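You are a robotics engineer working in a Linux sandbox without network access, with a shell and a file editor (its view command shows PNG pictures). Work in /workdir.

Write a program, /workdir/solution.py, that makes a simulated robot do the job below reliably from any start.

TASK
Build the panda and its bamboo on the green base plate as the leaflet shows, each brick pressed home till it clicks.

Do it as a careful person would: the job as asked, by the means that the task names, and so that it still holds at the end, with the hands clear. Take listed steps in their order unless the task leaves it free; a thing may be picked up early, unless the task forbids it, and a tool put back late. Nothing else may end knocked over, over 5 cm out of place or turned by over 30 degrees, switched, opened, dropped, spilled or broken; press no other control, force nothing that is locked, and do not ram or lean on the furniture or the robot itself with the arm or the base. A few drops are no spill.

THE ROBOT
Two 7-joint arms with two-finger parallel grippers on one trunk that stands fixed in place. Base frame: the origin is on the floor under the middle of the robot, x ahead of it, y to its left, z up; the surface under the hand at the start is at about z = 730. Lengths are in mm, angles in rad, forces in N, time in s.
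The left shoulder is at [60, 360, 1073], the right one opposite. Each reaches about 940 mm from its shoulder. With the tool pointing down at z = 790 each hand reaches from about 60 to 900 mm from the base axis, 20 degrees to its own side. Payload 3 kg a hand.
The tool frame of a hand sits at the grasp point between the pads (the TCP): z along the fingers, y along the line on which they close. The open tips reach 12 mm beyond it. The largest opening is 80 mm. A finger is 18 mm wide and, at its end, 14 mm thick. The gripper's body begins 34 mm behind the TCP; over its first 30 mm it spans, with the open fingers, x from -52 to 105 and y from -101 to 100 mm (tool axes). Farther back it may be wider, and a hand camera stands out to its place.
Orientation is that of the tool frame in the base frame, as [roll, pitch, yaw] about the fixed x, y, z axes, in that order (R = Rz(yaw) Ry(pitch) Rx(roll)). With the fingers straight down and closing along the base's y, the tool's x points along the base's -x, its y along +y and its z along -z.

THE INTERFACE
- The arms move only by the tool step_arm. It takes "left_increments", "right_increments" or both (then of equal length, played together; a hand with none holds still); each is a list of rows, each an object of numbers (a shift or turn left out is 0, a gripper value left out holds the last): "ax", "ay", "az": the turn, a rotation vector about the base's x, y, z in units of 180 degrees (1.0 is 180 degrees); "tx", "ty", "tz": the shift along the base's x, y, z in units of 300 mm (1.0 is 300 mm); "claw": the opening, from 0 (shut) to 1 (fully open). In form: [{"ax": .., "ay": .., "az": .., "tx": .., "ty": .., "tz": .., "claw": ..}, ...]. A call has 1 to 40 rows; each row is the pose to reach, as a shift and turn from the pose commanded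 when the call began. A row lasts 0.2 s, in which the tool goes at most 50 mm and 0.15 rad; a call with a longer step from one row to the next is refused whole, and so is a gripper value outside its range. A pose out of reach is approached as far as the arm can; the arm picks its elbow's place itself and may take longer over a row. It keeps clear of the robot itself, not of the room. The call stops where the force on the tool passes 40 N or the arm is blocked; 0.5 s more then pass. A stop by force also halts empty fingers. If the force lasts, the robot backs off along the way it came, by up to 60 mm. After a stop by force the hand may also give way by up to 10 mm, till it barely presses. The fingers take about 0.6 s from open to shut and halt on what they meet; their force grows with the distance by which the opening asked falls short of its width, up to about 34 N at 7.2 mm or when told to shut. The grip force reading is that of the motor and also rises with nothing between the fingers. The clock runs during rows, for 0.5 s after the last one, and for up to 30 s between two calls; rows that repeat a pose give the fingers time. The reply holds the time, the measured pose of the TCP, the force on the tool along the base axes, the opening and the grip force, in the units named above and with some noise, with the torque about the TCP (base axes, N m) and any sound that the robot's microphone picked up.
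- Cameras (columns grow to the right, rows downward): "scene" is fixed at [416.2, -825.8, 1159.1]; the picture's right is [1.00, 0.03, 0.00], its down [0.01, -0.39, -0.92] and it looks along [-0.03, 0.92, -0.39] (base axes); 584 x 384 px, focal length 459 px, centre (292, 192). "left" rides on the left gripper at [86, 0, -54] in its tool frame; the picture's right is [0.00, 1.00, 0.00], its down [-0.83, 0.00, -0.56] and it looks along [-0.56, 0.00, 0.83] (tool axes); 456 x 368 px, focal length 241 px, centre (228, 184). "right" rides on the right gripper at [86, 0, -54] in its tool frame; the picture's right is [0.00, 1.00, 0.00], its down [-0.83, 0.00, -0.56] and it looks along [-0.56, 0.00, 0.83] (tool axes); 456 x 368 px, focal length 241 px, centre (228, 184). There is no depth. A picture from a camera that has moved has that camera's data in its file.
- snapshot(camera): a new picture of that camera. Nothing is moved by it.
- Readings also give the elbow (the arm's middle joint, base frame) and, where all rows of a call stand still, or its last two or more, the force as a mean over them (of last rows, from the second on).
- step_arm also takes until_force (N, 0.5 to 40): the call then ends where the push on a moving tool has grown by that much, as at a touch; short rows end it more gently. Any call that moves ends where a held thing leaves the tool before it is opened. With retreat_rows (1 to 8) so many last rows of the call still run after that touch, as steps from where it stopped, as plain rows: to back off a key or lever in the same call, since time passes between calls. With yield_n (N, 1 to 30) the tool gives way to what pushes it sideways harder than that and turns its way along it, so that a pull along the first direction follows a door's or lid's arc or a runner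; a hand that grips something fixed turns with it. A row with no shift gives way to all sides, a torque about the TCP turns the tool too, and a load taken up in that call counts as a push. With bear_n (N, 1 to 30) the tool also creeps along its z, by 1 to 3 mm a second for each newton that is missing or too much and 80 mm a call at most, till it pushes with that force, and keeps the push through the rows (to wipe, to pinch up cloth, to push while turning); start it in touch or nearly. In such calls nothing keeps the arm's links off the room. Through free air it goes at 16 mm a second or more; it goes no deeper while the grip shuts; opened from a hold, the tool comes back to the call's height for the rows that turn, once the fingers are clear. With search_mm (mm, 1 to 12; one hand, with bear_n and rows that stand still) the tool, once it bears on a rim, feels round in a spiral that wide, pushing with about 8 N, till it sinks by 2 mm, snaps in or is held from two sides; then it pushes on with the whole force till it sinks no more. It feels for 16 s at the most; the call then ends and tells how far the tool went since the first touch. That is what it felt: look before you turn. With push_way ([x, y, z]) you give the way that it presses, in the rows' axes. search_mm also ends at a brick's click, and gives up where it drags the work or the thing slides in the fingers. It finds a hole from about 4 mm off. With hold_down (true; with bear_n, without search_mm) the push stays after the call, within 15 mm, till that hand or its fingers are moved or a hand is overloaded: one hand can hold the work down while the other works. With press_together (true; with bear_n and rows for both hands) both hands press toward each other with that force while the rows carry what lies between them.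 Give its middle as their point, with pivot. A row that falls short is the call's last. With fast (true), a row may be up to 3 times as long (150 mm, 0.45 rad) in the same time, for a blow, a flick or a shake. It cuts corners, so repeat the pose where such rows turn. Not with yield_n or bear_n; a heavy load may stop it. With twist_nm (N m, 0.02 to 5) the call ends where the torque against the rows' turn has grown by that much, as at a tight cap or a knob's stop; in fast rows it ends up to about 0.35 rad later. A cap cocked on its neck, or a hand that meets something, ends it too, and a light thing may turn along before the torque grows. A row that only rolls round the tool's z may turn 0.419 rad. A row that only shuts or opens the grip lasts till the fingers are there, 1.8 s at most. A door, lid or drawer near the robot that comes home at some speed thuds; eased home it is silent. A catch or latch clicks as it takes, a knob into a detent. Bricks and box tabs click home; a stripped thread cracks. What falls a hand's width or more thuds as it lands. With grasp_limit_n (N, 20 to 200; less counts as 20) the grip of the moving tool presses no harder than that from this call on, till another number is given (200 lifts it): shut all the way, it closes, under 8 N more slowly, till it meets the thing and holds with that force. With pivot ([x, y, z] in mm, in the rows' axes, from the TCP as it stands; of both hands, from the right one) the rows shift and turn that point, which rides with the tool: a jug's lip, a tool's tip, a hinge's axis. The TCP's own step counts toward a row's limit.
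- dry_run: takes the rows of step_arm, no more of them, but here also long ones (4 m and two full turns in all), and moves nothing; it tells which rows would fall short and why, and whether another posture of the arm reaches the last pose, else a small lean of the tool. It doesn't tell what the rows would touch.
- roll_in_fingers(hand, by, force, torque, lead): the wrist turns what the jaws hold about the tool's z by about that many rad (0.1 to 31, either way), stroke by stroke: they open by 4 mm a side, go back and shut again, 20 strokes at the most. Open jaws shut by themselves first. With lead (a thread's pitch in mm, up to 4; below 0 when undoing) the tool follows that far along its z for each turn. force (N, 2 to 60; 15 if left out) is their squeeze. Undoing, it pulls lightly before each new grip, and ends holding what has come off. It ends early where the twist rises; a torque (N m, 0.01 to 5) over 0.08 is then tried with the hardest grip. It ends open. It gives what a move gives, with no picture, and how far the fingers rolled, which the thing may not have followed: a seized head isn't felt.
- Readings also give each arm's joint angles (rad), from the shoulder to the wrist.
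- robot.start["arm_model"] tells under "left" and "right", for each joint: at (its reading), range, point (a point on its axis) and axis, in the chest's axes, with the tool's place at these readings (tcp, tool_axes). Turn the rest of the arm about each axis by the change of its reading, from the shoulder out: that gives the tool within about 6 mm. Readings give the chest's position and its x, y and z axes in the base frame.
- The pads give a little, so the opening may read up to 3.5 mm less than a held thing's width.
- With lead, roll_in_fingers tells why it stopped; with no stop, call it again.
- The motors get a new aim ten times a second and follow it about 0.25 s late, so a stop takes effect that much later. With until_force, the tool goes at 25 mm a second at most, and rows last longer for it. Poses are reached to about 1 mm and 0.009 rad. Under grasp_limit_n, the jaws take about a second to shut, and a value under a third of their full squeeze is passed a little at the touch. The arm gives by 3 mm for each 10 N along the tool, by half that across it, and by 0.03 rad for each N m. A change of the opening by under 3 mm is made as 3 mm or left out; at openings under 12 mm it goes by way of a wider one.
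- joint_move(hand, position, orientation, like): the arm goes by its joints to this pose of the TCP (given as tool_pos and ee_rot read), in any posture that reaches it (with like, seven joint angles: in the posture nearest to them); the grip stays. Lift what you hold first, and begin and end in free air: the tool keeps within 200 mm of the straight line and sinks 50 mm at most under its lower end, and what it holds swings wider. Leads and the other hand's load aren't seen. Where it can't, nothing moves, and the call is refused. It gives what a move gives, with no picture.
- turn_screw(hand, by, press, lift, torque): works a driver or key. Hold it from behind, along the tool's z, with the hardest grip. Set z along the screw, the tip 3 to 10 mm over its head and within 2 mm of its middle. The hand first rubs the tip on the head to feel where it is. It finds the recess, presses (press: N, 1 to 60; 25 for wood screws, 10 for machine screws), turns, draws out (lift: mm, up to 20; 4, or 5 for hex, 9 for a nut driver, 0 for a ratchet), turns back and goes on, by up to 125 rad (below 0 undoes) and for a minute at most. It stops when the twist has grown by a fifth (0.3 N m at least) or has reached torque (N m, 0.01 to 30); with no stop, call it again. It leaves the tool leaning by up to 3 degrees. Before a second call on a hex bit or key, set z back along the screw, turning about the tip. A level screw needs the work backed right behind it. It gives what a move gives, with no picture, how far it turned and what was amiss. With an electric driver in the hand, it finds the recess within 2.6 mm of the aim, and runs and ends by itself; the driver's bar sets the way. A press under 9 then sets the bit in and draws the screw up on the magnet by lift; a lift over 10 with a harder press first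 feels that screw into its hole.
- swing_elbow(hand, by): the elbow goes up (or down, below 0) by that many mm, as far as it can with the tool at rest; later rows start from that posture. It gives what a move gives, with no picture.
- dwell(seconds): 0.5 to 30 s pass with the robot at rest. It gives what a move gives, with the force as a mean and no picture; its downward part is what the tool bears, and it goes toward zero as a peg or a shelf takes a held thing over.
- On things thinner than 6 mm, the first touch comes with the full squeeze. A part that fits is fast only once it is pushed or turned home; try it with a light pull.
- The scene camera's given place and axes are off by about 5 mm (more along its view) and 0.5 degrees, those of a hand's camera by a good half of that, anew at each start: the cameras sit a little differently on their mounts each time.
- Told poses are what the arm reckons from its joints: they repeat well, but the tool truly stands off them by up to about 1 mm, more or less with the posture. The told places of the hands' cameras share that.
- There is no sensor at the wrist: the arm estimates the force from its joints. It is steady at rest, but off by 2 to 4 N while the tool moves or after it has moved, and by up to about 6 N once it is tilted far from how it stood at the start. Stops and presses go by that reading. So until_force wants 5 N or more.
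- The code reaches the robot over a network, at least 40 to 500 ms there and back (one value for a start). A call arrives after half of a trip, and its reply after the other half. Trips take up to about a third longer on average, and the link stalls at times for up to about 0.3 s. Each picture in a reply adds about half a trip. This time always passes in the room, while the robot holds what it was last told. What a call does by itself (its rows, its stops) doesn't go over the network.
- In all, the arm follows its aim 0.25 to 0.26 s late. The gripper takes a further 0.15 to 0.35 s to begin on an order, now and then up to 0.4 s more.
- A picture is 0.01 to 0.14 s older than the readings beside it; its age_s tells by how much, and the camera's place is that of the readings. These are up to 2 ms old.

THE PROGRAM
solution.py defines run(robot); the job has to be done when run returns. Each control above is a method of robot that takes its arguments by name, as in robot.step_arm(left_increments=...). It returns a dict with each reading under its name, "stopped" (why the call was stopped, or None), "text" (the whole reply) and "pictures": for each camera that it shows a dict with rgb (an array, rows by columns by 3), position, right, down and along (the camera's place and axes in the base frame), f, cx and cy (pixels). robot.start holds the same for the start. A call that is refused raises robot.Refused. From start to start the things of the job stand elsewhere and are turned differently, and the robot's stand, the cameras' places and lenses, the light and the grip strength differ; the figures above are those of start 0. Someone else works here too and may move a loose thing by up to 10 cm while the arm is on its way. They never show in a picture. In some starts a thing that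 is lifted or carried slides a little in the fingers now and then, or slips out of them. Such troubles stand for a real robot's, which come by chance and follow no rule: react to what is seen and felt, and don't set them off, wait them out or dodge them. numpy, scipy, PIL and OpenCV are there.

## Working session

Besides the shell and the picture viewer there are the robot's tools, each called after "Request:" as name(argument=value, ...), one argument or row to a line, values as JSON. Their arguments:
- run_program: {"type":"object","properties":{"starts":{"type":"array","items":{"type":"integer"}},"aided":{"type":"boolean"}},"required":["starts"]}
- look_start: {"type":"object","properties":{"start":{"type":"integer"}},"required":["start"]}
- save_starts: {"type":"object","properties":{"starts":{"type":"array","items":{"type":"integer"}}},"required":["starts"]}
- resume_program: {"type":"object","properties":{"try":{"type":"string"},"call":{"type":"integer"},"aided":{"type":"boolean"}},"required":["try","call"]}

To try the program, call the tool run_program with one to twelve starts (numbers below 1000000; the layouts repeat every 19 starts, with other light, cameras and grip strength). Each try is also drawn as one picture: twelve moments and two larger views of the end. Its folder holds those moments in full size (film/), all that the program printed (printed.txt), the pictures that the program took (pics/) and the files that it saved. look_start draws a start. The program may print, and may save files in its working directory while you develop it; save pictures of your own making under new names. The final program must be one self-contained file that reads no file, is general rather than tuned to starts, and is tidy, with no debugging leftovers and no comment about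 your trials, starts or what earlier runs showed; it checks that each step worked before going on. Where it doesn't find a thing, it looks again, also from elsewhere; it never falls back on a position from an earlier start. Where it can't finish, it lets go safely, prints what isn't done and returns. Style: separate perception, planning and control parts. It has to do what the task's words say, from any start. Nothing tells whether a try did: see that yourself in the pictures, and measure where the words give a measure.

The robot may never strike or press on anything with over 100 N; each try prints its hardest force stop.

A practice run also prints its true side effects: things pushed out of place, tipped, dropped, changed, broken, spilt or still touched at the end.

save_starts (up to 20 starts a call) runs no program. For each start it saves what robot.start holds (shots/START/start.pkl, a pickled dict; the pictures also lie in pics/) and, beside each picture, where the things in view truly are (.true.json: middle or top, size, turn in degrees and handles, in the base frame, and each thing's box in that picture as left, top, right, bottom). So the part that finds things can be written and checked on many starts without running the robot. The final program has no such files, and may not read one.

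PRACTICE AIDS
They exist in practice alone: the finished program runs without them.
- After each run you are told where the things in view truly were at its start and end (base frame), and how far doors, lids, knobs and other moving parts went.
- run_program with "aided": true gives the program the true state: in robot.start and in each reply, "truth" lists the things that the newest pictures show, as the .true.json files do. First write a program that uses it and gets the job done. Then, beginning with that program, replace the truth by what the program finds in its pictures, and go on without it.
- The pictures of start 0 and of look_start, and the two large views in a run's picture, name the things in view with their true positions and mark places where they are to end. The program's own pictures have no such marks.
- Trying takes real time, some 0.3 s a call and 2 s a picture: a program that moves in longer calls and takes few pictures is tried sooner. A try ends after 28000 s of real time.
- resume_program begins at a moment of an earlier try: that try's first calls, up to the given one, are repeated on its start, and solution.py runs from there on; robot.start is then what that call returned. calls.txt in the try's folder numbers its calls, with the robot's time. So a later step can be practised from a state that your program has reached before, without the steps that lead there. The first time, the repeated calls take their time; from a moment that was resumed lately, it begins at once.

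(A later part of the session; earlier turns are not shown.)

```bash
        points = np.concatenate([np.c_[flat, np.full(len(flat), self.level + z)][z <= highest] for z in range(4, 180, 6)])
        evidence, witnesses = np.zeros(len(points)), np.zeros(len(points))
        for view, maps in looks:
            known = self.build_outline(view, kind.colour) | view.hidden
            for brick in self.loose:
                known |= view.outline(brick.corners(), grow=2)
            unexplained = cv2.morphologyEx(maps[kind.colour] * (1 - known), cv2.MORPH_OPEN, disc(2))
            pixels = view.project(points)
            shown = view.shows(pixels, known)
            evidence[shown] += cv2.GaussianBlur(unexplained, (0, 0), 2)[tuple(np.round(pixels[shown]).astype(int).T[::-1])]
            witnesses += shown
        score = evidence / (witnesses + 0.5)
        score *= np.where(self.table.tops(points, 6) > self.table.table_level, 0.6, 1)
        places, size = [], full_size(kind)[0]
        while len(points) and score.max() > 0.3 and len(places) < 12:
            apart = np.linalg.norm(points - points[score.argmax()], axis=1)
            place = points[(apart < size) & (score > 0.8 * score.max())].mean(0)
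            places.append((np.linalg.norm(place[:2] - near[:2]) / 1500 - score.max(), place))
            score[np.linalg.norm(points[:, :2] - place[:2], axis=1) < 0.6 * size + 20] = 0
            score[apart < 12] = 0
        return [place for _, place in sorted(places, key=lambda pair: pair[0])]

    def perches(self, kind):
        """Places spread over the build at which a brick could have come to rest."""
        places = []
        for stud in apply(self.plate, edge_model(build_blocks(self.seats)).studs) + (0, 0, STUD_HEIGHT + full_size(kind)[2] / 2):
            if all(np.linalg.norm((stud - place) * (1, 1, 2)) > 2 * PITCH - 1 for place in places):
                places.append(stud)
        return places
''')

between('src/h_path.py','''        for brick in scene.loose:
            if brick is not without:''','    def admits','''        for brick in scene.loose:
            if brick is not without:
                corners = brick.corners()
                placed = flat_pose(*corners.mean(0), yaw_of(as_standing(brick)[1]))
                half = np.abs(apply(inverse(placed), corners)[:, :2]).max(0)
                self.boxes.append((placed, half + 3, corners[:, 2].max() + 1))

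    def floor(self, points, margin):
        """For each point the level of the table, or of the highest brick that comes within the margin of it sideways."""
        floor = self.table.ground(points, margin + 1.5)
        middle = points[:, :2].mean(0)
        radius = np.linalg.norm(points[:, :2] - middle, axis=1).max() + 2 * abs(margin)
        for placed, half, top in self.boxes:
            if np.linalg.norm(placed[:2, 3] - middle) < radius + np.linalg.norm(half):
                over = (np.abs((points[:, :2] - placed[:2, 3]) @ placed[:2, :2]) < half + margin).all(1)
                floor[over] = np.maximum(floor[over], top)
        return floor

    def headroom(self, points, margin):
        """By how much the lowest of the points clears all that comes within the margin of it sideways."""
        return float((points[:, 2] - np.maximum(self.floor(points, margin), self.table.tops(points, margin + 4))).min())

    def could_lie(self, kind, placed):
        """Whether a brick at this pose rests on something without being sunk into it."""
        points = apply(placed, brick_surface(kind))
        return ((points[:, 2] - self.table.ground(points, -4)).min() > -2.5
                and (points[:, 2] - self.floor(points, -6)).min() > -6 and (points[:, 2] - self.floor(points, 3)).min() < 2.5)

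''')
sub('src/h_path.py','''class Room:
''','''def as_standing(brick):
    """A stand-in for a brick that lies anyhow: a plain box that stands on its lowest face, and its pose."""
    kind, placed, size = brick.kind, brick.pose, full_size(brick.kind)
    up = np.abs(placed[2, :3]).argmax()
    if up == 2 and placed[2, 2] > 0:
        return kind, placed
    along, across = sorted({0, 1, 2} - {up}, key=lambda axis: -size[axis])
    x, z = placed[:3, along], placed[:3, up] * np.sign(placed[2, up])
    box = kind._replace(length=size[along] / PITCH, width=size[across] / PITCH, height=size[up])
    return box, pose(apply(placed, (0, 0, size[2] / 2)) - z * size[up] / 2, np.stack([x, np.cross(z, x), z], 1))


class Room:
''')
sub('src/h_path.py','''    if near < 235 or far > 880 or twist > 2.95:
        return np.inf
''','''    tipped_back = tool[:2, 2] @ unit(wrist[:2])         # this brings the forearm down to the table
    if near < 235 or far > 880 or twist > 2.95 or tipped_back > 0.58:
        return np.inf
''')

sub('src/i_grips.py','''# A brick is taken with the hand at pick, its fingers open this far; place is the hand's pose at the seat.
Move = namedtuple("Move", "arm brick pick width opening place", defaults=[None])
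''','''# A brick is taken with the hand at pick, its fingers open this far. It goes to its seat with the hand at place,
# or else is put down so that the direction up (in its own frame) points up.
Move = namedtuple("Move", "arm brick pick width opening place up", defaults=[None, UP])
''')
sub('src/i_grips.py','''CHANGE_OF_ARM = 0.3 ''','''UP = np.array([0.0, 0.0, 1.0])
CHANGE_OF_ARM = 0.3 ''')
sub('src/i_grips.py','''    return 1.4 if is_thin(kind) else 7.5
''','''    return 1.4 if kind.height < BRICK_HEIGHT else max(7.5, kind.height - 20)
''')
between('src/i_grips.py','def loose_moves','def neighbour_side','''def loose_moves(scene, brick, arms):
    """Ways to take a brick at all, the best first: also leaning, off its middle or askew."""
    (box, standing), options = as_standing(brick), []
    thin = is_thin(box)
    upright = flat_pose(*standing[:3, 3], yaw_of(standing))
    tilt = difference(standing, upright)
    frames = [(1 - share, nudged(upright, share * tilt)) for share in ((1, 0.6, 0.2) if is_aslant(standing) else (1,))]
    leans = np.radians((0, 12, -12, 24) if thin else (0, 12, -12, 24, 34))
    offsets = (0, 6, -6) if box.length <= 2 else (0, 12, -12, 24, -24)
    twists = np.radians([(0, 0), (10, 0), (-10, 0), (0, 20), (0, -20)])
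    for quarter, lean, offset, (roll, skew) in product(range(4), leans, offsets, twists):
        grip = make_grip(box, quarter, lean, offset, roll, skew)
        if grip is None:
            continue
        opening = grip.width + 2 * PICK_GAP + round(FINGER_WIDTH * abs(np.sin(skew)) + 12 * abs(np.sin(roll)))
        for (misfit, frame), arm in product(frames, arms):
            pick = frame @ grip.tool
            cost = grip.cost + 0.5 * misfit + strain(arm, pick) + 0.5 * abs(pick[:3, 1] @ brick.pose[:3, 2])
            if cost < np.inf and opening <= FULL_OPENING:
                cost += travel_cost(arm, arm.tool, pick) + CHANGE_OF_ARM * arm.parked
                options.append((cost, Move(arm, brick, pick, grip.width, opening, up=standing[:3, 2] @ brick.pose[:3, :3])))
    room, queue = Room(scene, without=brick), []
    for order, (cost, move) in enumerate(sorted(options, key=lambda option: option[0])):
        while queue and queue[0][0] <= cost:
            yield heappop(queue)[2]
        lift = max(0, 0.9 - room.headroom(apply(move.pick, finger_points(move.width, move.opening)), 0.8))
        move = move._replace(pick=raised(move.pick, lift))
        tips = apply(inverse(standing) @ move.pick, [(0, side * move.width / 2, TIP_REACH) for side in (1, -1)])
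        bite = box.height - tips[:, 2].max()
        if bite > (2.0 if thin else 5.0) and room.admits(move.pick, move.width, move.opening):
            heappush(queue, (cost + max(0, (5 if thin else 10) - bite) * 0.5, order, move))
    while queue:
        yield heappop(queue)[2]


def rolls_needed(kind, up):
    """How many quarter turns right a brick with this direction up. To roll it off a long side, the fingers span its length."""
    axis = np.abs(up).argmax()
    if axis == 2:
        return 0 if up[2] > 0 else 2
    return 2 if axis == 1 and make_grip(kind, 1) is None else 1


def rolling_moves(scene, brick, arms):
    """Ways to take a tumbled brick with the hand leaning far, so that it can be put down on a better face."""
    box, standing = as_standing(brick)
    if is_aslant(standing) and tilt_of(standing) > 0.15:
        return
    options, now = [], rolls_needed(brick.kind, brick.pose[2, :3])
    for quarter, lean, arm in product(range(4), np.radians((52, 47, 41)), arms):
        way = turn((0, 0, quarter * np.pi / 2))[:, 0]
        up = standing[:3, :3] @ way @ brick.pose[:3, :3]
        length = abs(way[:2] @ half_size(box)) * 2
        grip = make_grip(box, quarter, lean, max(0, length / 2 - 11))
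        if grip and rolls_needed(brick.kind, up) < now:
            pick = standing @ grip.tool
            cost = strain(arm, pick) - 3 * lean + length / 50 + travel_cost(arm, arm.tool, pick) + CHANGE_OF_ARM * arm.parked
            if is_thin(brick.kind):
                up = unit(up + 0.7 * UP)        # a plate doesn't stay on its edge: it has to fall the right way
            if cost < np.inf:
                options.append((cost, Move(arm, brick, pick, grip.width, grip.width + 2 * PICK_GAP, up=up)))
    room, body = Room(scene, without=brick), Room(scene)
    for _, move in sorted(options, key=lambda option: option[0]):
        lift = max(0, 0.9 - room.headroom(apply(move.pick, finger_points(move.width, move.opening)), 0.8))
        move = move._replace(pick=raised(move.pick, lift))
        if lift < 3 and room.admits(move.pick, move.width, move.opening) and body.headroom(apply(move.pick, HAND_BODY), 0) > 0:
            yield move


def laying(kind, held, width, up):
    """The hand's pose, over a spot at the origin, for letting go of a held brick with this direction up.

    Where the hand can't lean that far, the brick is let go a little aslant or from above; then the second result is false.
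    """
    swing, options = swing_between(POINTING_DOWN @ held[:3, :3] @ up, UP), []
    brick, fingers = apply(held, brick_surface(kind)), finger_points(width, width + 2 * RELEASE_GAP)
    for slant in np.arange(0, min(0.39, np.linalg.norm(swing)) + 1e-6, 0.03):
        rotation = turn(swing * (1 - slant / max(np.linalg.norm(swing), 1e-9))) @ POINTING_DOWN
        lowest = (brick @ rotation[2]).min()
        fall = max(0, lowest - (HAND_BODY @ rotation[2]).min() + 5, lowest - (fingers @ rotation[2]).min() - 1)
        middle = rotation @ middle_of(kind, held)
        options.append((slant + fall / 25, pose((-middle[0], -middle[1], fall - lowest), rotation)))
    cost, tool = min(options, key=lambda option: option[0])
    return tool, cost < 0.1


def free_spots(scene, kind, near):
    """Places on the mat with room for a brick and the fingers round it: near this place, and handy for both arms."""
    table, room = scene.table, Room(scene)
    size = np.linalg.norm(full_size(kind)[:2]) / 2
    places = table.places[::6, ::6].reshape(-1, 2)
    places = places[(table.within_mat(places) > size + 20) & (np.linalg.norm(places - near[:2], axis=1) > 25)]
    costs = np.linalg.norm(places - HANDY_PLACE, axis=1) + 0.6 * np.linalg.norm(places - near[:2], axis=1)
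    points = np.c_[places, np.full(len(places), scene.level)][costs.argsort()]
    gaps = sum(room.floor(points, size + spare) < scene.level + 1 for spare in (18, 32))
    return [*points[gaps == 2][:40], *points[gaps == 1][:20]]


def put_downs(scene, seat, arm, over_spot, arms):
    """Poses in which a hand can put its brick down: first those from which the next move with it will be easy."""
    room, fallback = Room(scene), []
    width, here = round(arm.opening), yaw_of(arm.tool) - yaw_of(over_spot)
    for spot in free_spots(scene, arm.kind, arm.tool[:3, 3]):
        options = []
        for change in (0, 0.5, -0.5, 1.0, -1.0, 1.6, -1.6, 2.3, -2.3):
            tool = flat_pose(*spot, here + change) @ over_spot
            if strain(arm, tool) < 1 and room.admits(raised(tool, 2), width, width + 2 * RELEASE_GAP):
                fallback.append(tool)
                laid = LooseBrick([Sighting(arm.kind, tool @ arm.held, 1.0)])
                if rolls_needed(arm.kind, laid.pose[2, :3]):
                    after = next(rolling_moves(scene, laid, arms), None)
                elif arm.kind == seat.kind:
                    laid.pose = flat_pose(*spot, yaw_of(laid.pose))
                    after = next(direct_moves(scene, seat, laid, arms), None)
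                else:
                    after = Move(arm, laid, tool, width, width)
                if after:
                    options.append((strain(arm, tool) + strain(after.arm, after.pick) + abs(change) / 4, tool))
                    if options[-1][0] < 0.5:
                        break
        if options:
            yield min(options, key=lambda option: option[0])[1]
    yield from fallback


def in_the_way(scene, seat):
    """A loose brick that lies so close beside the base plate that it may keep the fingers from a seat on it."""
    target = scene.plate @ seat_pose(seat)
    for brick in scene.loose if seat.layer == 0 else ():
        points = apply(inverse(target) @ brick.pose, brick_surface(brick.kind))
        if (np.abs(points[:, :2]) < half_size(seat.kind) + FINGER_THICKNESS + RELEASE_GAP + 8).all(1).any():
            return brick
    return None


''')
sub('src/i_grips.py','''UP = np.array([0.0, 0.0, 1.0])
''','''UP = np.array([0.0, 0.0, 1.0])
HANDY_PLACE = np.array([470.0, 0.0])
''')
between('src/i_grips.py','def squared_in_fingers',None,'''def squared_in_fingers(kind, held):
    """A brick's pose in the tool frame once the pads have centred it and turned its sides to them."""
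    across = held[:3, np.abs(held[1, :3]).argmax()]
    swing = swing_between(across, (0, np.sign(across[1]), 0))
    return pose(middle_of(kind, held) * (1, 0, 1), turn(swing) @ held[:3, :3]) @ pose((0, 0, -kind.height / 2))
''')

sub('src/m_arm.py','''    def __init__(self, robot, side):
        self.robot, self.side = robot, side
''','''    def __init__(self, robot, side, sounds):
        self.robot, self.side, self.sounds = robot, side, sounds
''')
sub('src/m_arm.py','''        self.clicked = False                # since this was last reset
''','')
sub('src/m_arm.py','''        self.clicked |= "click" in str(reply.get("heard", ""))
''','''        self.listen(reply)
''')
sub('src/m_arm.py','''    def rows(self''','''    def listen(self, reply):
        self.sounds.update({name: str(reply.get("heard")).count(name) for name in ("click", "pop")})

    def rows(self''')
sub('src/m_arm.py','''        load = finger_points(0, FULL_OPENING)
        if self.kind:
            load = np.r_[load, apply(self.held, box_surface((*-half_size(self.kind), 0), (*half_size(self.kind), 0), 12))]
''','''        load = finger_points(0, FULL_OPENING)
        if self.kind:
            load = np.r_[load, apply(self.held, brick_surface(self.kind))]
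''')
between('src/m_arm.py','    def press(self','    def trim_steps','''    def press(self, touch, force):
        """Pushes down till the force is reached."""
        self.feel_along([touch, self.bearing(touch, force + 10)], 1.6, force)

    def rise(self, height):
        self.follow(self.line_to(raised(self.aim, height)))

''')
sub('src/m_arm.py','''        view = View(self.robot.snapshot(camera=self.side)["pictures"][self.side], self.tool, self.mount)
''','''        reply = self.robot.snapshot(camera=self.side)
        self.listen(reply)
        view = View(reply["pictures"][self.side], self.tool, self.mount)
''')
sub('src/d_table.py','''    The plate lies flat at the level that the hand has felt.
''','''    The plate lies flat at the level that the hand has felt. The third result tells how badly the views agree.
''')
sub('src/d_table.py','''    return unpack(solution.x)''','''    return *unpack(solution.x), solution.cost''')
sub('src/d_table.py','''    def resting_poses''','''    def clear(self, points):
        """Takes back what was held to be a thing beside the mat, where a brick with these corners is."""
        middle = points[:, :2].mean(0)
        self.height[np.linalg.norm(self.places - middle, axis=2) < np.linalg.norm(points[:, :2] - middle, axis=1).max() + 12] = 0
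        self._widened.clear()

    def resting_poses''')
E
cat > src/n_scout.py <<'E'
# ======================================================================================
# Control: moving about and looking
# ======================================================================================

SURVEY_HEIGHT = 1030.0
SURVEY_LEAN = np.radians(20)


class Scout:
    """Moves one hand at a time over the table, and keeps the scene up to date."""

    def __init__(self, robot):
        self.robot, self.scene = robot, Scene()
        self.sounds = Counter()
        self.arms = [Arm(robot, side, self.sounds) for side in ("right", "left")]

    def room(self):
        return Room(self.scene) if self.scene.table else None

    def go(self, arm, goal, opening=None):
        self.make_way_for(arm)
        arm.follow(arm.route_to(goal, self.room()), opening)

    def park(self, arm):
        if not arm.parked:
            arm.follow(arm.route_to(pose((380, arm.sign * 500, SURVEY_HEIGHT), hand_rotation(0)), self.room()))
            arm.parked = True

    def make_way_for(self, arm):
        for other in self.arms:
            if other is not arm:
                self.park(other)

    def can_reach(self, arm, *goals):
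        self.make_way_for(arm)
        return arm.reaches(*goals)

    def can_look_from(self, arm, tool):
        return strain(arm, tool) < np.inf and self.room().admits(raised(tool, -25), 0, FULL_OPENING) and self.can_reach(arm, tool)

    # ---- Getting to know the scene -----------------------------------------------------

    def survey(self, arm, shift=0.0):
        """Views of this arm's half of the table, with their colour maps."""
        views = []
        for x, y in ((390, 400), (660, 400), (660, 130), (390, 130)):
            self.go(arm, pose((x + shift, arm.sign * (y + shift), SURVEY_HEIGHT), hand_rotation(0, SURVEY_LEAN)), FULL_OPENING)
            views.append(arm.look())
        arm.tint = arm.tint or mat_tint(views)
        return [(view, colour_maps(view, arm.tint)) for view in views]

    def explore(self):
        """Surveys the table and calibrates both cameras; begins anew if the base plate isn't seen or doesn't stay put."""
        scene, uncalibrated = self.scene, list(self.arms)
        for shift in (0, -30, 40, 0):
            looks = {arm: self.survey(arm, shift) for arm in self.arms}
            every = [look for own in looks.values() for look in own]
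            if scene.find_plate(every):
                scene.table = TableMap(every, scene.level)
                while uncalibrated and self.calibrate(uncalibrated[-1]):
                    uncalibrated.pop()
                if not uncalibrated:
                    break
        else:
            raise Setback("the base plate couldn't be made out")
        for arm in self.arms:
            for view, _ in looks[arm]:
                view.camera = view.tool @ arm.mount
        scene.table = TableMap(every, scene.level)
        scene.take_stock(every)
        scene.table = TableMap(every, scene.level)
        scene.plate = best_front(scene, self.arms)

    def calibrate(self, arm):
        """Finds how the camera sits on the hand, from views of the base plate and a touch of its studs. Tells if it did."""
        scene, shots, level = self.scene, [], None
        easy = easy_yaw(arm, scene.plate[:3, 3]) + arm.sign * 0.4
        for twist, lean, aside in ((-1.1, 0, 45), (0, 0.3, -45), (1.1, 0, 0), (0.4, -0.2, 45), (-0.5, 0, -45), (0, 0, 0)):
            yaw = easy + arm.sign * twist
            tool = arm.camera_over(scene.plate[:3, 3] + turn((0, 0, yaw))[:, 1] * aside, 185, yaw, lean)
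            if len(shots) < 3 and self.can_look_from(arm, tool):
                self.go(arm, tool)
                view = arm.look()
                fit = locate_plate(view, scene.plate)
                if fit is None:
                    continue
                shots.append((view, fit))
                scene.set_plate(fit.pose)
                if len(shots) == 2:
                    level = self.feel_level(arm)
        if level is None or abs(level - scene.level) > 6:
            return False
        mount, plate, discord = solve_mount(shots, arm.mount, level)
        if discord > 12:
            return False
        arm.mount, scene.level = mount, level
        scene.set_plate(plate)
        return True

    def feel_level(self, arm):
        """The mat's level, from a touch of the base plate's studs; None if they weren't felt."""
        studs = PLATE_HEIGHT + STUD_HEIGHT + TIP_REACH
        for yaw in unwound(arm, arm.tool)[6] + np.array([0, -0.8, 0.8, -1.6, 1.6]):
            touch = pose(self.scene.plate[:3, 3] + (0, 0, studs), hand_rotation(yaw))
            if self.room().headroom(apply(touch, HAND_BODY), 4) > 4 and self.can_reach(arm, touch):
                self.go(arm, raised(touch, 20), 30)
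                level = arm.tool[2, 3] - studs if arm.feel_along([raised(touch, -8)], 2, 5) else None
                arm.rise(40)
                return level
        return None

    # ---- Finding things again ----------------------------------------------------------

    def look_at(self, point, distances, count):
        """Views of a point from several sides, with their colour maps, by the hand that is the nearer."""
        looks = []
        for arm in sorted(self.arms, key=lambda arm: np.linalg.norm(arm.shoulder[:2] - point[:2]) + 150 * arm.parked):
            for twist, lean in ((0.3, 0.4), (-1.2, 0.1), (1.8, 0.1), (1.0, 0.0), (-0.5, 0.0), (2.5, 0.2), (-2.0, 0.2)):
                if len(looks) == count:
                    return looks
                tools = (arm.camera_over(point, distance, easy_yaw(arm, point) + arm.sign * twist, lean) for distance in distances)
                tool = next((tool for tool in tools if self.can_look_from(arm, tool)), None)
                if tool is not None:
                    self.go(arm, tool, FULL_OPENING)
                    view = arm.look()
                    looks.append((view, colour_maps(view, arm.tint)))
        return looks

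    def find_build(self, arm):
        """Looks for the base plate anew, from higher up."""
        scene = self.scene
        for yaw, distance in product(unwound(arm, arm.tool)[6] + np.array([0, 1.2, -1.2]), (330, 420)):
            tool = arm.camera_over(scene.plate[:3, 3], distance, yaw, SURVEY_LEAN * (arm.kind is None))
            if self.can_look_from(arm, tool):
                self.go(arm, tool)
                view = arm.look()
                fit = search_build(view, scene.seats, scene.plate, arm.hidden_with_load(view))
                if fit:
                    scene.set_plate(fit.pose)
                    return
        raise Setback("the base plate isn't to be found")

    def take_in(self, looks):
        """Brings the base plate's pose and the stock up to date with these views."""
        scene = self.scene
        for view, _ in looks:
            if view.shows(view.project(apply(scene.plate, loose_model(BASE_PLATE).corners()))).all():
                fit = locate_build(view, scene.seats, scene.plate) or search_build(view, scene.seats, scene.plate)
                if fit:
                    scene.set_plate(fit.pose)
                    break
        scene.forget_gone(looks)

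    def examine(self, kind, place, on_build=False):
        """Looks closely for a missing brick of this colour at a place, and adds it to the stock. Tells if it is of the kind.

        On the build, its colour may not show it; there it is looked for all over, about upright.
        """
        scene = self.scene
        looks = self.look_at(place, (230, 290) if on_build else (165, 210, 270), 3)
        if len(looks) < 2:
            return False
        kinds = {kind} | {other for other in scene.needed() - scene.stock() if other.colour == kind.colour}
        seeds = [(seed, np.pi) for seed in scene.stray_places(looks, kind, place, 80)[:2]]
        seeds += [(seed, np.pi / 8) for seed in scene.perches(kind) if on_build]
        found = []
        for (seed, most_tilt), other in product(seeds, kinds):
            clearest = sorted(looks, key=lambda look: -colour_at(*look, other.colour, seed))
            found.append(locate_stray(clearest, other, seed, most_tilt, self.room().could_lie))
        best = max(filter(None, found), key=lambda sighting: sighting.quality, default=None)
        if best is None or best.quality < 0.45:
            return False
        brick = LooseBrick([best], tumbled=tilt_of(best.pose) > 0.08 or best.pose[2, 3] > scene.level + 2.5)
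        scene.table.clear(brick.corners())
        scene.loose.append(brick)
        return brick.kind == kind

    def hunt(self, kind, near):
        """Looks for a brick that isn't in the stock: round a place, on the build, then all over the table."""
        scene = self.scene
        near = np.r_[near[:2], scene.level]
        looks = self.look_at(near, (330, 400), 2)
        self.take_in(looks)
        if any(self.examine(kind, place) for place in scene.stray_places(looks, kind, near, 230)[:3]):
            return
        if np.linalg.norm(near - scene.plate[:3, 3]) < 200 and self.examine(kind, raised(scene.plate, 30)[:3, 3], on_build=True):
            return
        looks = [look for arm in self.arms for look in self.survey(arm)]
        self.take_in(looks)
        if not any(self.examine(kind, place) for place in scene.stray_places(looks, kind, near, 1200)[:5]):
            raise Setback(f"a {kind.name} isn't to be found")
E
cat > src/o_builder.py <<'E'
# ======================================================================================
# Control: handling the bricks
# ======================================================================================

LOOK_HEIGHT = 45.0          # of the hand over its grip, for the close look
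NEIGHBOUR_GAP = 2.5         # kept to the bricks beside a seat on the way down
NEIGHBOUR_PUSH = 0.5        # then they serve as a guide
HOME_HEIGHT = 1.3           # heights of a brick over its seat: what counts as home,
ENGAGED_HEIGHT = 2.0        # surely with the studs in it,
PERCHED_HEIGHT = 4.4        # surely on top of them
STUD_FORCE = 2.3            # that it takes to push one stud in
GRIP_HOLDS = 27.0           # under a harder push a brick slides in the fingers
TIP_FORCE = 30.0
ROCK_ANGLE = 0.018
SEARCH_OFFSETS = ((0, 0), (-1, 0), (1, 0), (0, 1), (0, -1), (-2, 0), (2, 0))    # along the hand's x and y


class Builder(Scout):
    def __init__(self, robot):
        super().__init__(robot)
        self.mislaid = None                 # the kind of a brick that is out of the stock, and where it was last

    # ---- Taking a brick and putting it down --------------------------------------------

    def first_in_reach(self, moves, most):
        for move in islice(unlike(moves), most):
            if self.can_reach(move.arm, *(goal for goal in (move.pick, move.place) if goal is not None)):
                return move
        return None

    def candidates(self, kind):
        """The loose bricks of a kind, the nearest first; else the spare one that most looks like it."""
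        scene = self.scene
        bricks = [brick for brick in scene.loose if brick.kind == kind]
        if bricks:
            return sorted(bricks, key=lambda brick: np.linalg.norm(brick.pose[:2, 3] - scene.plate[:2, 3]))
        spare = scene.stock() - scene.needed()
        return sorted((brick for brick in scene.loose if kind in brick.sightings and spare[brick.kind]),
                      key=lambda brick: brick.quality - brick.sightings[kind].quality)[:1]

    def choose_move(self, seat):
        """The next move towards filling the seat: right a tumbled brick, take one straight to the seat, or shift one."""
        scene, arms = self.scene, self.arms
        for brick in scene.loose:
            if brick.tumbled:
                move = (self.first_in_reach(rolling_moves(scene, brick, arms), 6)
                        or self.first_in_reach(loose_moves(scene, brick, arms), 30))
                if move:
                    return move
        if not self.candidates(seat.kind):
            self.hunt(seat.kind, scene.plate[:3, 3])
            return None
        bricks = [brick for brick in self.candidates(seat.kind) if not brick.tumbled]
        ways = chain(((direct_moves(scene, seat, brick, arms), 6) for brick in bricks if brick.kind == seat.kind),
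                     ((loose_moves(scene, brick, arms), 30) for brick in filter(None, (in_the_way(scene, seat), *bricks))))
        for moves, most in ways:
            move = self.first_in_reach(moves, most)
            if move:
                return move
        raise Setback(f"no hand gets at the {seat.kind.name}")

    def approach(self, move, seat):
        """Brings the hand over the brick for a close look. Gives the move as that corrects it, or None if it needs a new plan."""
        scene, arm, old = self.scene, move.arm, move.brick
        self.go(arm, raised(move.pick, LOOK_HEIGHT), move.opening)
        if old.tumbled:
            return move
        sighting = identify_loose(arm.look(), scene.table, old)
        scene.loose.remove(old)
        if sighting.quality < 0.45:
            self.mislaid = old.kind, old.pose[:3, 3]
            return None
        brick = LooseBrick([sighting])
        scene.loose.append(brick)
        if brick.kind != old.kind:
            return None
        moves = loose_moves(scene, brick, [arm]) if move.place is None else direct_moves(scene, seat, brick, [arm])
        for new in islice(moves, 24):
            change = difference(new.pick, move.pick)
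            if np.linalg.norm(change[:3]) < 20 and np.linalg.norm(change[3:]) < 0.4:
                return new
        return None

    def pick(self, move):
        arm, brick = move.arm, move.brick
        self.scene.loose.remove(brick)
        self.mislaid = brick.kind, brick.pose[:3, 3]
        touched = arm.feel_along([raised(move.pick, 26), move.pick], 5, 7, move.opening)
        if touched and arm.tool[2, 3] > move.pick[2, 3] + 2:
            raise Setback("a finger met something on its way down")
        arm.set_fingers(0)
        if not -4.5 - 3 * brick.tumbled < arm.opening - move.width < 2:
            raise Setback("the fingers missed the brick")
        arm.kind, arm.held = brick.kind, squared_in_fingers(brick.kind, inverse(arm.tool) @ brick.pose)

    def check_held(self, arm):
        """Looks at the brick in the fingers. Gives the view."""
        if arm.opening < PITCH - 4:
            arm.kind = arm.held = None
            raise Setback("the brick slipped out of the fingers")
        view = arm.look()
        arm.held = inverse(arm.tool) @ locate_held(view, arm.kind, arm.held).pose
        if is_thin(arm.kind):
            arm.held = squared_in_fingers(arm.kind, arm.held)
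        return view

    def put_down(self, arm, seat, up):
        """Lays the held brick on a free part of the mat, with this direction of it up."""
        scene, kind = self.scene, arm.kind
        over_spot, exact = laying(kind, arm.held, round(arm.opening), up)
        tools = islice(put_downs(scene, seat, arm, over_spot, self.arms), 20)
        tool = next((tool for tool in tools if self.can_reach(arm, tool)), None)
        if tool is None:
            raise Setback("there is no room to put the brick down")
        self.go(arm, raised(tool, 20))
        arm.feel_along([raised(tool, -5 if exact else -1)], 3, 5)
        laid = arm.tool @ arm.held
        self.mislaid = kind, laid[:3, 3]
        self.release(arm)
        if exact and up[2] > 0.9:
            scene.loose.append(LooseBrick([Sighting(kind, flat_pose(*laid[:2, 3], scene.level, yaw_of(laid)), 1.0)]))
            self.mislaid = None

    def release(self, arm):
        arm.kind = arm.held = None
        arm.set_fingers(min(arm.opening + 2 * RELEASE_GAP + 1, FULL_OPENING))
        arm.rise(25)

    # ---- Seating a brick ---------------------------------------------------------------

    def has_clicked(self):
        """Whether a brick has clicked since the last one was done, beyond those that came loose with a pop."""
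        return self.sounds["click"] > self.sounds["pop"]

    def sight_seat(self, arm, seat, hover):
        """Brings the held brick to this offset from its seat and looks at both. Gives the seat's pose; None if out of reach."""
        scene = self.scene
        for _ in range(4):
            ways = seat_ways(scene, seat, arm)
            tools = [pose(hover) @ scene.plate @ local @ inverse(arm.held) for local in ways]
            index = next((i for i, tool in enumerate(tools) if is_near(tool, arm.tool)
                          or self.can_reach(arm, pose(-hover) @ tool)), None)
            if index is None:
                return None
            if not is_near(tools[index], arm.tool):
                self.go(arm, tools[index])
            view = self.check_held(arm)
            fit = locate_build(view, scene.seats, scene.plate, arm.hidden_with_load(view))
            if fit is None:
                self.find_build(arm)
                continue
            scene.set_plate(fit.pose)
            if any(local is ways[index] for local in seat_ways(scene, seat, arm)):
                return fit.pose @ ways[index]
        return None

    def lower_onto(self, arm, home, away):
        """Brings the held brick down to just over the studs, and steers out the arm's own error.

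        Tells whether the way down was free.
        """
        aside, tool = (pose(away * gap) @ home @ inverse(arm.held) for gap in (NEIGHBOUR_GAP, -NEIGHBOUR_PUSH))
        if arm.feel_along([raised(aside, arm.tool[2, 3] - tool[2, 3] - 4), raised(aside, 12), raised(tool, 9)], 5, 7):
            return False
        for height in (8, 7, 6):
            steps = arm.trim_steps(raised(tool, height))
            if not np.delete(steps, 2).any():
                break
            arm.play([nudged(arm.aim, steps)])
        return True

    def press_held(self, arm, seat, home):
        """Presses the held brick straight towards its home pose, and ends resting lightly on it.

        If a large brick doesn't sink, rocking eases it onto the studs.
        """
        needed = STUD_FORCE * studs_under(self.scene, seat)
        touch = raised(arm.aim, 2 - arm.height_over(home))
        arm.press(touch, np.clip(needed + 10, 16, GRIP_HOLDS))
        for corner in ((1, 1), (-1, -1), (1, -1), (-1, 1)):
            height = arm.height_over(home)
            if self.has_clicked() or height < HOME_HEIGHT or needed < GRIP_HOLDS / 2:
                break
            rocked = home @ pose(rotation=turn(ROCK_ANGLE * np.array([*corner, 0]))) @ inverse(home)
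            goal = arm.bearing(raised(rocked @ touch, height - 2), np.clip(needed + 6, 16, GRIP_HOLDS - 3))
            arm.feel_along([goal], 2.5, 35)
        arm.play([raised(touch, min(arm.height_over(home), 0) - 2.8)] * 2)

    def is_engaged(self, arm, home):
        """Whether the pressed brick has the studs in it. In doubt it is lifted a little, to see if the build comes along."""
        if self.has_clicked():
            return True
        self.check_held(arm)
        height = arm.height_over(home)
        if -3 < height < ENGAGED_HEIGHT or height > PERCHED_HEIGHT:
            return height < ENGAGED_HEIGHT
        scene, pressed = self.scene, arm.tool
        arm.play([raised(arm.aim, 8 + pressed[2, 3] - arm.aim[2, 3])] * 2)
        view = arm.look()
        carried = arm.tool @ inverse(pressed) @ scene.plate
        if not hangs(view, scene.seats, scene.plate, carried, (arm.tool @ arm.held)[:3, 3], arm.hidden_with_load(view)):
            return False
        arm.feel_along([raised(arm.aim, -11)], 2, 8)
        return True

    def press_with_fingertips(self, arm, kind, home, along):
        """Presses on a brick with the shut fingers, this far from its middle. Gives its height over home."""
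        rotation = arm.tool[:3, :3]
        tool = pose(apply(home, (along, 0, kind.height + STUD_HEIGHT)) - TIP_REACH * rotation[:, 2], rotation)
        tool = raised(tool, FINGER_WIDTH / 2 * np.sin(tilt_of(rotation @ POINTING_DOWN)))
        if not Room(self.scene).admits(raised(tool, 2), 0, 0):
            return np.inf
        over = raised(tool, 10)
        arm.follow(arm.line_to(over) if np.linalg.norm((over - arm.aim)[:2, 3]) < 40 else arm.route_to(over, self.room()), 0)
        arm.press(raised(tool, 2), TIP_FORCE)
        arm.play([raised(tool, -1.5)] * 2)
        height = arm.tool[2, 3] - tool[2, 3]
        arm.rise(12)
        return height

    def press_home(self, arm, seat, home):
        """Lets go of a brick that is on its studs. Unless it has clicked and is down, the fingertips press it home."""
        scene, height = self.scene, arm.height_over(home)
        scene.seats += (seat,)
        self.mislaid = None
        self.release(arm)
        end = half_size(seat.kind)[0] - PITCH
        for along in (0.0, end / 2, -end / 2, 0.0, end, -end, 0.0)[:7 if end else 3]:
            if self.has_clicked() and height < HOME_HEIGHT:
                break
            height = self.press_with_fingertips(arm, seat.kind, home, along)
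        if not (self.has_clicked() or -3 < height < ENGAGED_HEIGHT + 0.6):
            scene.seats, self.mislaid = scene.seats[:-1], (seat.kind, home[:3, 3])
            raise Setback("the brick didn't go onto its studs")
        if not self.has_clicked() and self.sounds["pop"]:
            for other in reversed(scene.seats[-6:-1]):
                if not self.has_clicked():
                    self.press_with_fingertips(arm, other.kind, scene.plate @ seat_pose(other), 0.0)
        if not self.has_clicked():
            print(f"The {seat.kind.name} of step {seat.step} is pressed down, but no click was heard.")
        self.sounds.clear()

    def seat_held(self, arm, seat):
        """Tells whether the held brick went onto its seat. If not, it is still held."""
        away, rise = neighbour_side(self.scene, seat)
        hover = away * NEIGHBOUR_GAP + (0, 0, max(22, rise + 8))
        for offset in SEARCH_OFFSETS:
            home = self.sight_seat(arm, seat, hover)
            if home is None:
                break
            if self.lower_onto(arm, pose(flat_pose(0, 0, 0, yaw_of(arm.tool))[:3, :2] @ offset) @ home, away):
                self.press_held(arm, seat, home)
                if self.is_engaged(arm, home):
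                    self.press_home(arm, seat, home)
                    return True
            arm.rise(hover[2] - arm.height_over(home) + arm.tool[2, 3] - arm.aim[2, 3])
        return False

    # ---- The job -----------------------------------------------------------------------

    def advance(self, seat):
        """One move towards filling the seat."""
        if self.mislaid:
            (kind, near), self.mislaid = self.mislaid, None
            self.hunt(kind, near)
        move = self.choose_move(seat)
        move = move and self.approach(move, seat)
        if move:
            self.pick(move)
            if move.place is None or not self.seat_held(move.arm, seat):
                self.put_down(move.arm, seat, move.up)

    def recover(self, seat):
        """After a setback, gets the working hand empty and into free air."""
        for arm in self.arms:
            if arm.kind:
                arm.rise(30)
                if arm.was_stopped:
                    self.find_build(arm)
                self.put_down(arm, seat, as_standing(LooseBrick([Sighting(arm.kind, arm.tool @ arm.held, 1.0)]))[1][:3, 2]
                              @ (arm.tool @ arm.held)[:3, :3])
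            elif not arm.parked:
                if self.mislaid:
                    self.mislaid = self.mislaid[0], arm.tool[:3, 3]
                self.release(arm)
                if arm.was_stopped:
                    self.find_build(arm)
            arm.was_stopped = False

    def fill(self, seat):
        upset = False
        for _ in range(20):
            try:
                if upset:
                    self.recover(seat)
                    upset = False
                if seat not in self.scene.seats:
                    self.advance(seat)
                if seat in self.scene.seats:
                    return
            except (Setback, self.robot.Refused) as setback:
                print(f"Step {seat.step}: {setback}.")
                upset = True
        raise Setback(f"the {seat.kind.name} of step {seat.step} couldn't be fitted")

    def build(self):
        self.explore()
        for seat in LEAFLET:
            self.fill(seat)
        for arm in self.arms:
            self.park(arm)


def run(robot):
    Builder(robot).build()
E
rm src/n_builder.py
python3 - <<'E'
def sub(path, old, new):
    s=open(path).read(); assert s.count(old)==1,(path,old,s.count(old)); open(path,'w').write(s.replace(old,new))
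sub('/workdir/src/m_arm.py','''        self.parked = False

    def read''','''        self.parked = False
        self.was_stopped = False            # by something that wasn't expected in its way

    def read''')
sub('/workdir/src/m_arm.py','''                raise Setback(f"the {self.side} hand was stopped on its way")''','''                self.was_stopped = True
                raise Setback(f"the {self.side} hand was stopped on its way")''')
sub('/workdir/src/m_arm.py','''    def trim_steps''','''    def height_over(self, home):
        return (self.tool @ self.held - home)[2, 3]

    def trim_steps''')
sub('/workdir/src/a_model.py','''def yaw_of(matrix):''','''def is_near(matrix, reference):
    step = difference(matrix, reference)
    return np.linalg.norm(step[:3]) < 6 and np.linalg.norm(step[3:]) < 0.1


def yaw_of(matrix):''')
sub('/workdir/src/c_colour.py','''Sighting = namedtuple''','''def colour_at(view, maps, colour, point):
    """How much of a colour the view shows round a point."""
    return float(window(maps[colour], np.round(view.project(point)) - 10, (21, 21)).mean())


Sighting = namedtuple''')
sub('/workdir/src/i_grips.py','''def unlike(moves):''','''def seat_ways(scene, seat, arm):
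    """The seat's poses on the plate in which this hand could seat the brick as it holds it, the best first."""
    room, width, options = Room(scene), round(arm.opening + 0.8), []
    for local in seat_poses(seat):
        tool = scene.plate @ local @ inverse(arm.held)
        if strain(arm, tool) < np.inf and room.admits(raised(tool, 2), width, width + 2 * RELEASE_GAP):
            camera_side = (inverse(scene.plate) @ tool)[:2, 0]
            options.append((strain(arm, tool) + travel_cost(arm, arm.tool, tool) + max(0, camera_side @ local[:2, 3]) / 200, local))
    return [local for _, local in sorted(options, key=lambda option: option[0])]


def best_front(scene, arms):
    """The plate has two long sides. Gives its pose with that one as the front which leaves the hands more at ease."""
    def cost(plate):
        trial, total = copy(scene), 0.0
        trial.plate, trial.loose = plate, []
        for index, seat in enumerate(LEAFLET):
            trial.seats = LEAFLET[:index]
            grips = seat_grips(trial, seat)
            costs = [min([8.0] + [grip.cost + strain(arm, plate @ seat_pose(seat) @ grip.tool) for grip in grips]) for arm in arms]
            total += 5 * min(costs) + min(max(costs), 2)
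        return total
    return min((scene.plate @ alike for alike in turned_alike(BASE_PLATE)), key=cost)


def unlike(moves):''')
E
./mk.sh final
cat > t.py <<'E'
exec(open('dev.py').read())
V=load_views('022_start4')
sc=Scene(); sc.table=load_table('022_start4'); d=V[63]; sc.plate=d['plate']; sc.level=d['level']; sc.seats=LEAFLET[:d['seats']]
st=pickle.load(open('runs/022_start4/state10.pkl','rb')); names={k.name:k for k in BRICK_KINDS}
sc.loose=[LooseBrick([Sighting(names[n],p,q) for n,p,q in x]) for x in st['loose']]
L=lambda ns:[(v,colour_maps(v,v.d['tint'])) for v in (view_of(V[n]) for n in ns)]
far=L((61,62)); n0=len(sc.loose); sc.forget_gone(far); print(n0,len(sc.loose), sc.needed()-sc.stock())
t=time.time(); pl=sc.stray_places(far,BLACK_1X2,np.array([430,380,736.]),230); print(pl,time.time()-t)
for ns in ((63,61,62),(61,62),(66,64)):
    t=time.time(); s=locate_stray(L(ns),BLACK_1X2,pl[0],np.pi,Room(sc).could_lie); print(s.quality, apply(s.pose,(0,0,11.7)), s.pose[:3,2], time.time()-t)
class A: pass
arms=[]
for a,tool in zip(st['arms'],st['tools']):
    x=A(); x.__dict__.update(a); x.tool=tool; arms.append(x)
b=LooseBrick([s],True)
t=time.time()
for m in rolling_moves(sc,b,arms): print('roll',m.arm.side,m.pick[:3,3],m.pick[:3,2],m.up,m.width)
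print(time.time()-t)
m=next(loose_moves(sc,b,arms)); print('loose',m.arm.side,m.pick[:3,3],m.pick[:3,2],m.up,m.width,time.time()-t)
for m in (m,next(rolling_moves(sc,b,arms),None)):
  if m:
    arm=m.arm; arm.kind=b.kind; arm.held=squared_in_fingers(b.kind,inverse(m.pick)@b.pose); arm.opening=31.; arm.tool=m.pick
    over,exact=laying(b.kind,arm.held,31,m.up); print(over,exact,(over@arm.held)[:3,2:].T)
    t=time.time(); print(next(put_downs(sc,LEAFLET[10],arm,over,arms))[:3,2:].T,time.time()-t)
E
python3 t.py
```

```text
9 8 Counter({Kind(name='black 1x2 brick', colour='black', length=2, width=1, height=19.2): 1})
[array([330.45, 377.55, 748.14]), array([340.24, 440.94, 747.54]), array([323.07, 325.33, 748.3 ]), array([352.92, 286.77, 749.3 ]), array([290.46, 431.77, 747.8 ]), array([278.31, 384.16, 748.45]), array([270.64, 333.34, 748.2 ]), array([326.11, 246.93, 748.35]), array([290.54, 282.16, 748.24]), array([308.34, 202.04, 748.34]), array([268.99, 235.77, 748.38]), array([351.13, 177.65, 749.  ])] 0.03620266914367676
0.25019208 [318.08 365.52 741.81] [-0.92  0.01 -0.4 ] 3.7550690174102783
0.493435 [349.61 390.13 747.75] [-1.    0.    0.04] 2.4125425815582275
0.30299175 [322.8  365.63 743.32] [-0.86 -0.06 -0.5 ] 3.302436113357544
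0.0001933574676513672
loose right [320.06 366.08 749.64] [ 0.51 -0.08 -0.86] [-0.  1.  0.] 32.0 0.4404110908508301
[[-1.    0.    0.    1.25]
 [-0.    1.   -0.    0.  ]
 [-0.   -0.   -1.   14.85]
 [ 0.    0.    0.    1.  ]] True [[ 1.   0.   0. ]
 [-9.6 -0.   8. ]]
[[ -0.     0.    -1.  ]
 [440.87  32.52 751.15]] 0.037793874740600586
```

```bash
cd /workdir && ls -la && cat mk.sh && wc -l src/* debug.py
```

```text
total 296
drwxr-xr-x  8 agent agent   4096 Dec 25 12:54 .
drwxr-xr-x 22 root  root    4096 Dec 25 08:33 ..
-rw-r--r--  1 agent agent   1391 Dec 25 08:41 base.py
-rw-r--r--  1 agent agent   6563 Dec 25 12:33 debug.py
-rw-r--r--  1 agent agent   2712 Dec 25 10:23 dev.py
-rw-r--r--  1 agent agent   4198 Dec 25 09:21 exp1.py
-rw-r--r--  1 agent agent   2831 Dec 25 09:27 exp2.py
-rw-r--r--  1 agent agent    864 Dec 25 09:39 exp3.py
-rwxr-xr-x  1 agent agent    348 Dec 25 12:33 lg
-rwxr-xr-x  1 agent agent    518 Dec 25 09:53 mk.sh
drwxr-xr-x  2 agent agent   4096 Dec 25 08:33 pics
-rwxr-xr-x  1 agent agent   1647 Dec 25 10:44 res.py
drwxr-xr-x 31 agent agent   4096 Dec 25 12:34 runs
-rw-r--r--  1 agent agent    594 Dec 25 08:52 sheet.py
drwxr-xr-x 21 agent agent   4096 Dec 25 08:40 shots
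-rw-r--r--  1 agent agent 107918 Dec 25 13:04 solution.py
drwxr-xr-x  2 agent agent   4096 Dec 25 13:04 src
-rwxr-xr-x  1 agent agent   1541 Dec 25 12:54 st
drwxr-xr-x  3 agent agent   4096 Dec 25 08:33 start0
-rw-r--r--  1 agent agent   1609 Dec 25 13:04 t.py
drwxr-xr-x  2 agent agent   4096 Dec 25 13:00 v
-rw-r--r--  1 agent agent    746 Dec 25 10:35 x_head.py
-rw-r--r--  1 agent agent   1324 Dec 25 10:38 x_press.py
-rw-r--r--  1 agent agent    605 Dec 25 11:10 x_q.py
-rw-r--r--  1 agent agent  83963 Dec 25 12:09 x_res.py
#!/bin/bash
# mk.sh [final]: builds solution.py from src
cd /workdir
python3 - "$1" <<'PY'
import glob,sys
s='\n\n\n'.join(open(f).read().strip('\n') for f in sorted(glob.glob('src/[a-y]_*.py')))+'\n'
if sys.argv[1]!='final': s+=open('debug.py').read()
if sys.argv[1] not in ('','final'): s+=open(sys.argv[1]).read()
open('solution.py','w').write(s)
PY
mkdir -p /tmp/imp && cd /tmp/imp && python3 -c "import runpy; runpy.run_path('/workdir/solution.py')" && python3 -m pyflakes /workdir/solution.py 2>/dev/null | head
   197 src/a_model.py
   313 src/b_edges.py
   137 src/c_colour.py
   122 src/d_table.py
   271 src/e_locate.py
   166 src/h_path.py
   275 src/i_grips.py
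   147 src/m_arm.py
   191 src/n_scout.py
   315 src/o_builder.py
    98 debug.py
  2232 total
```

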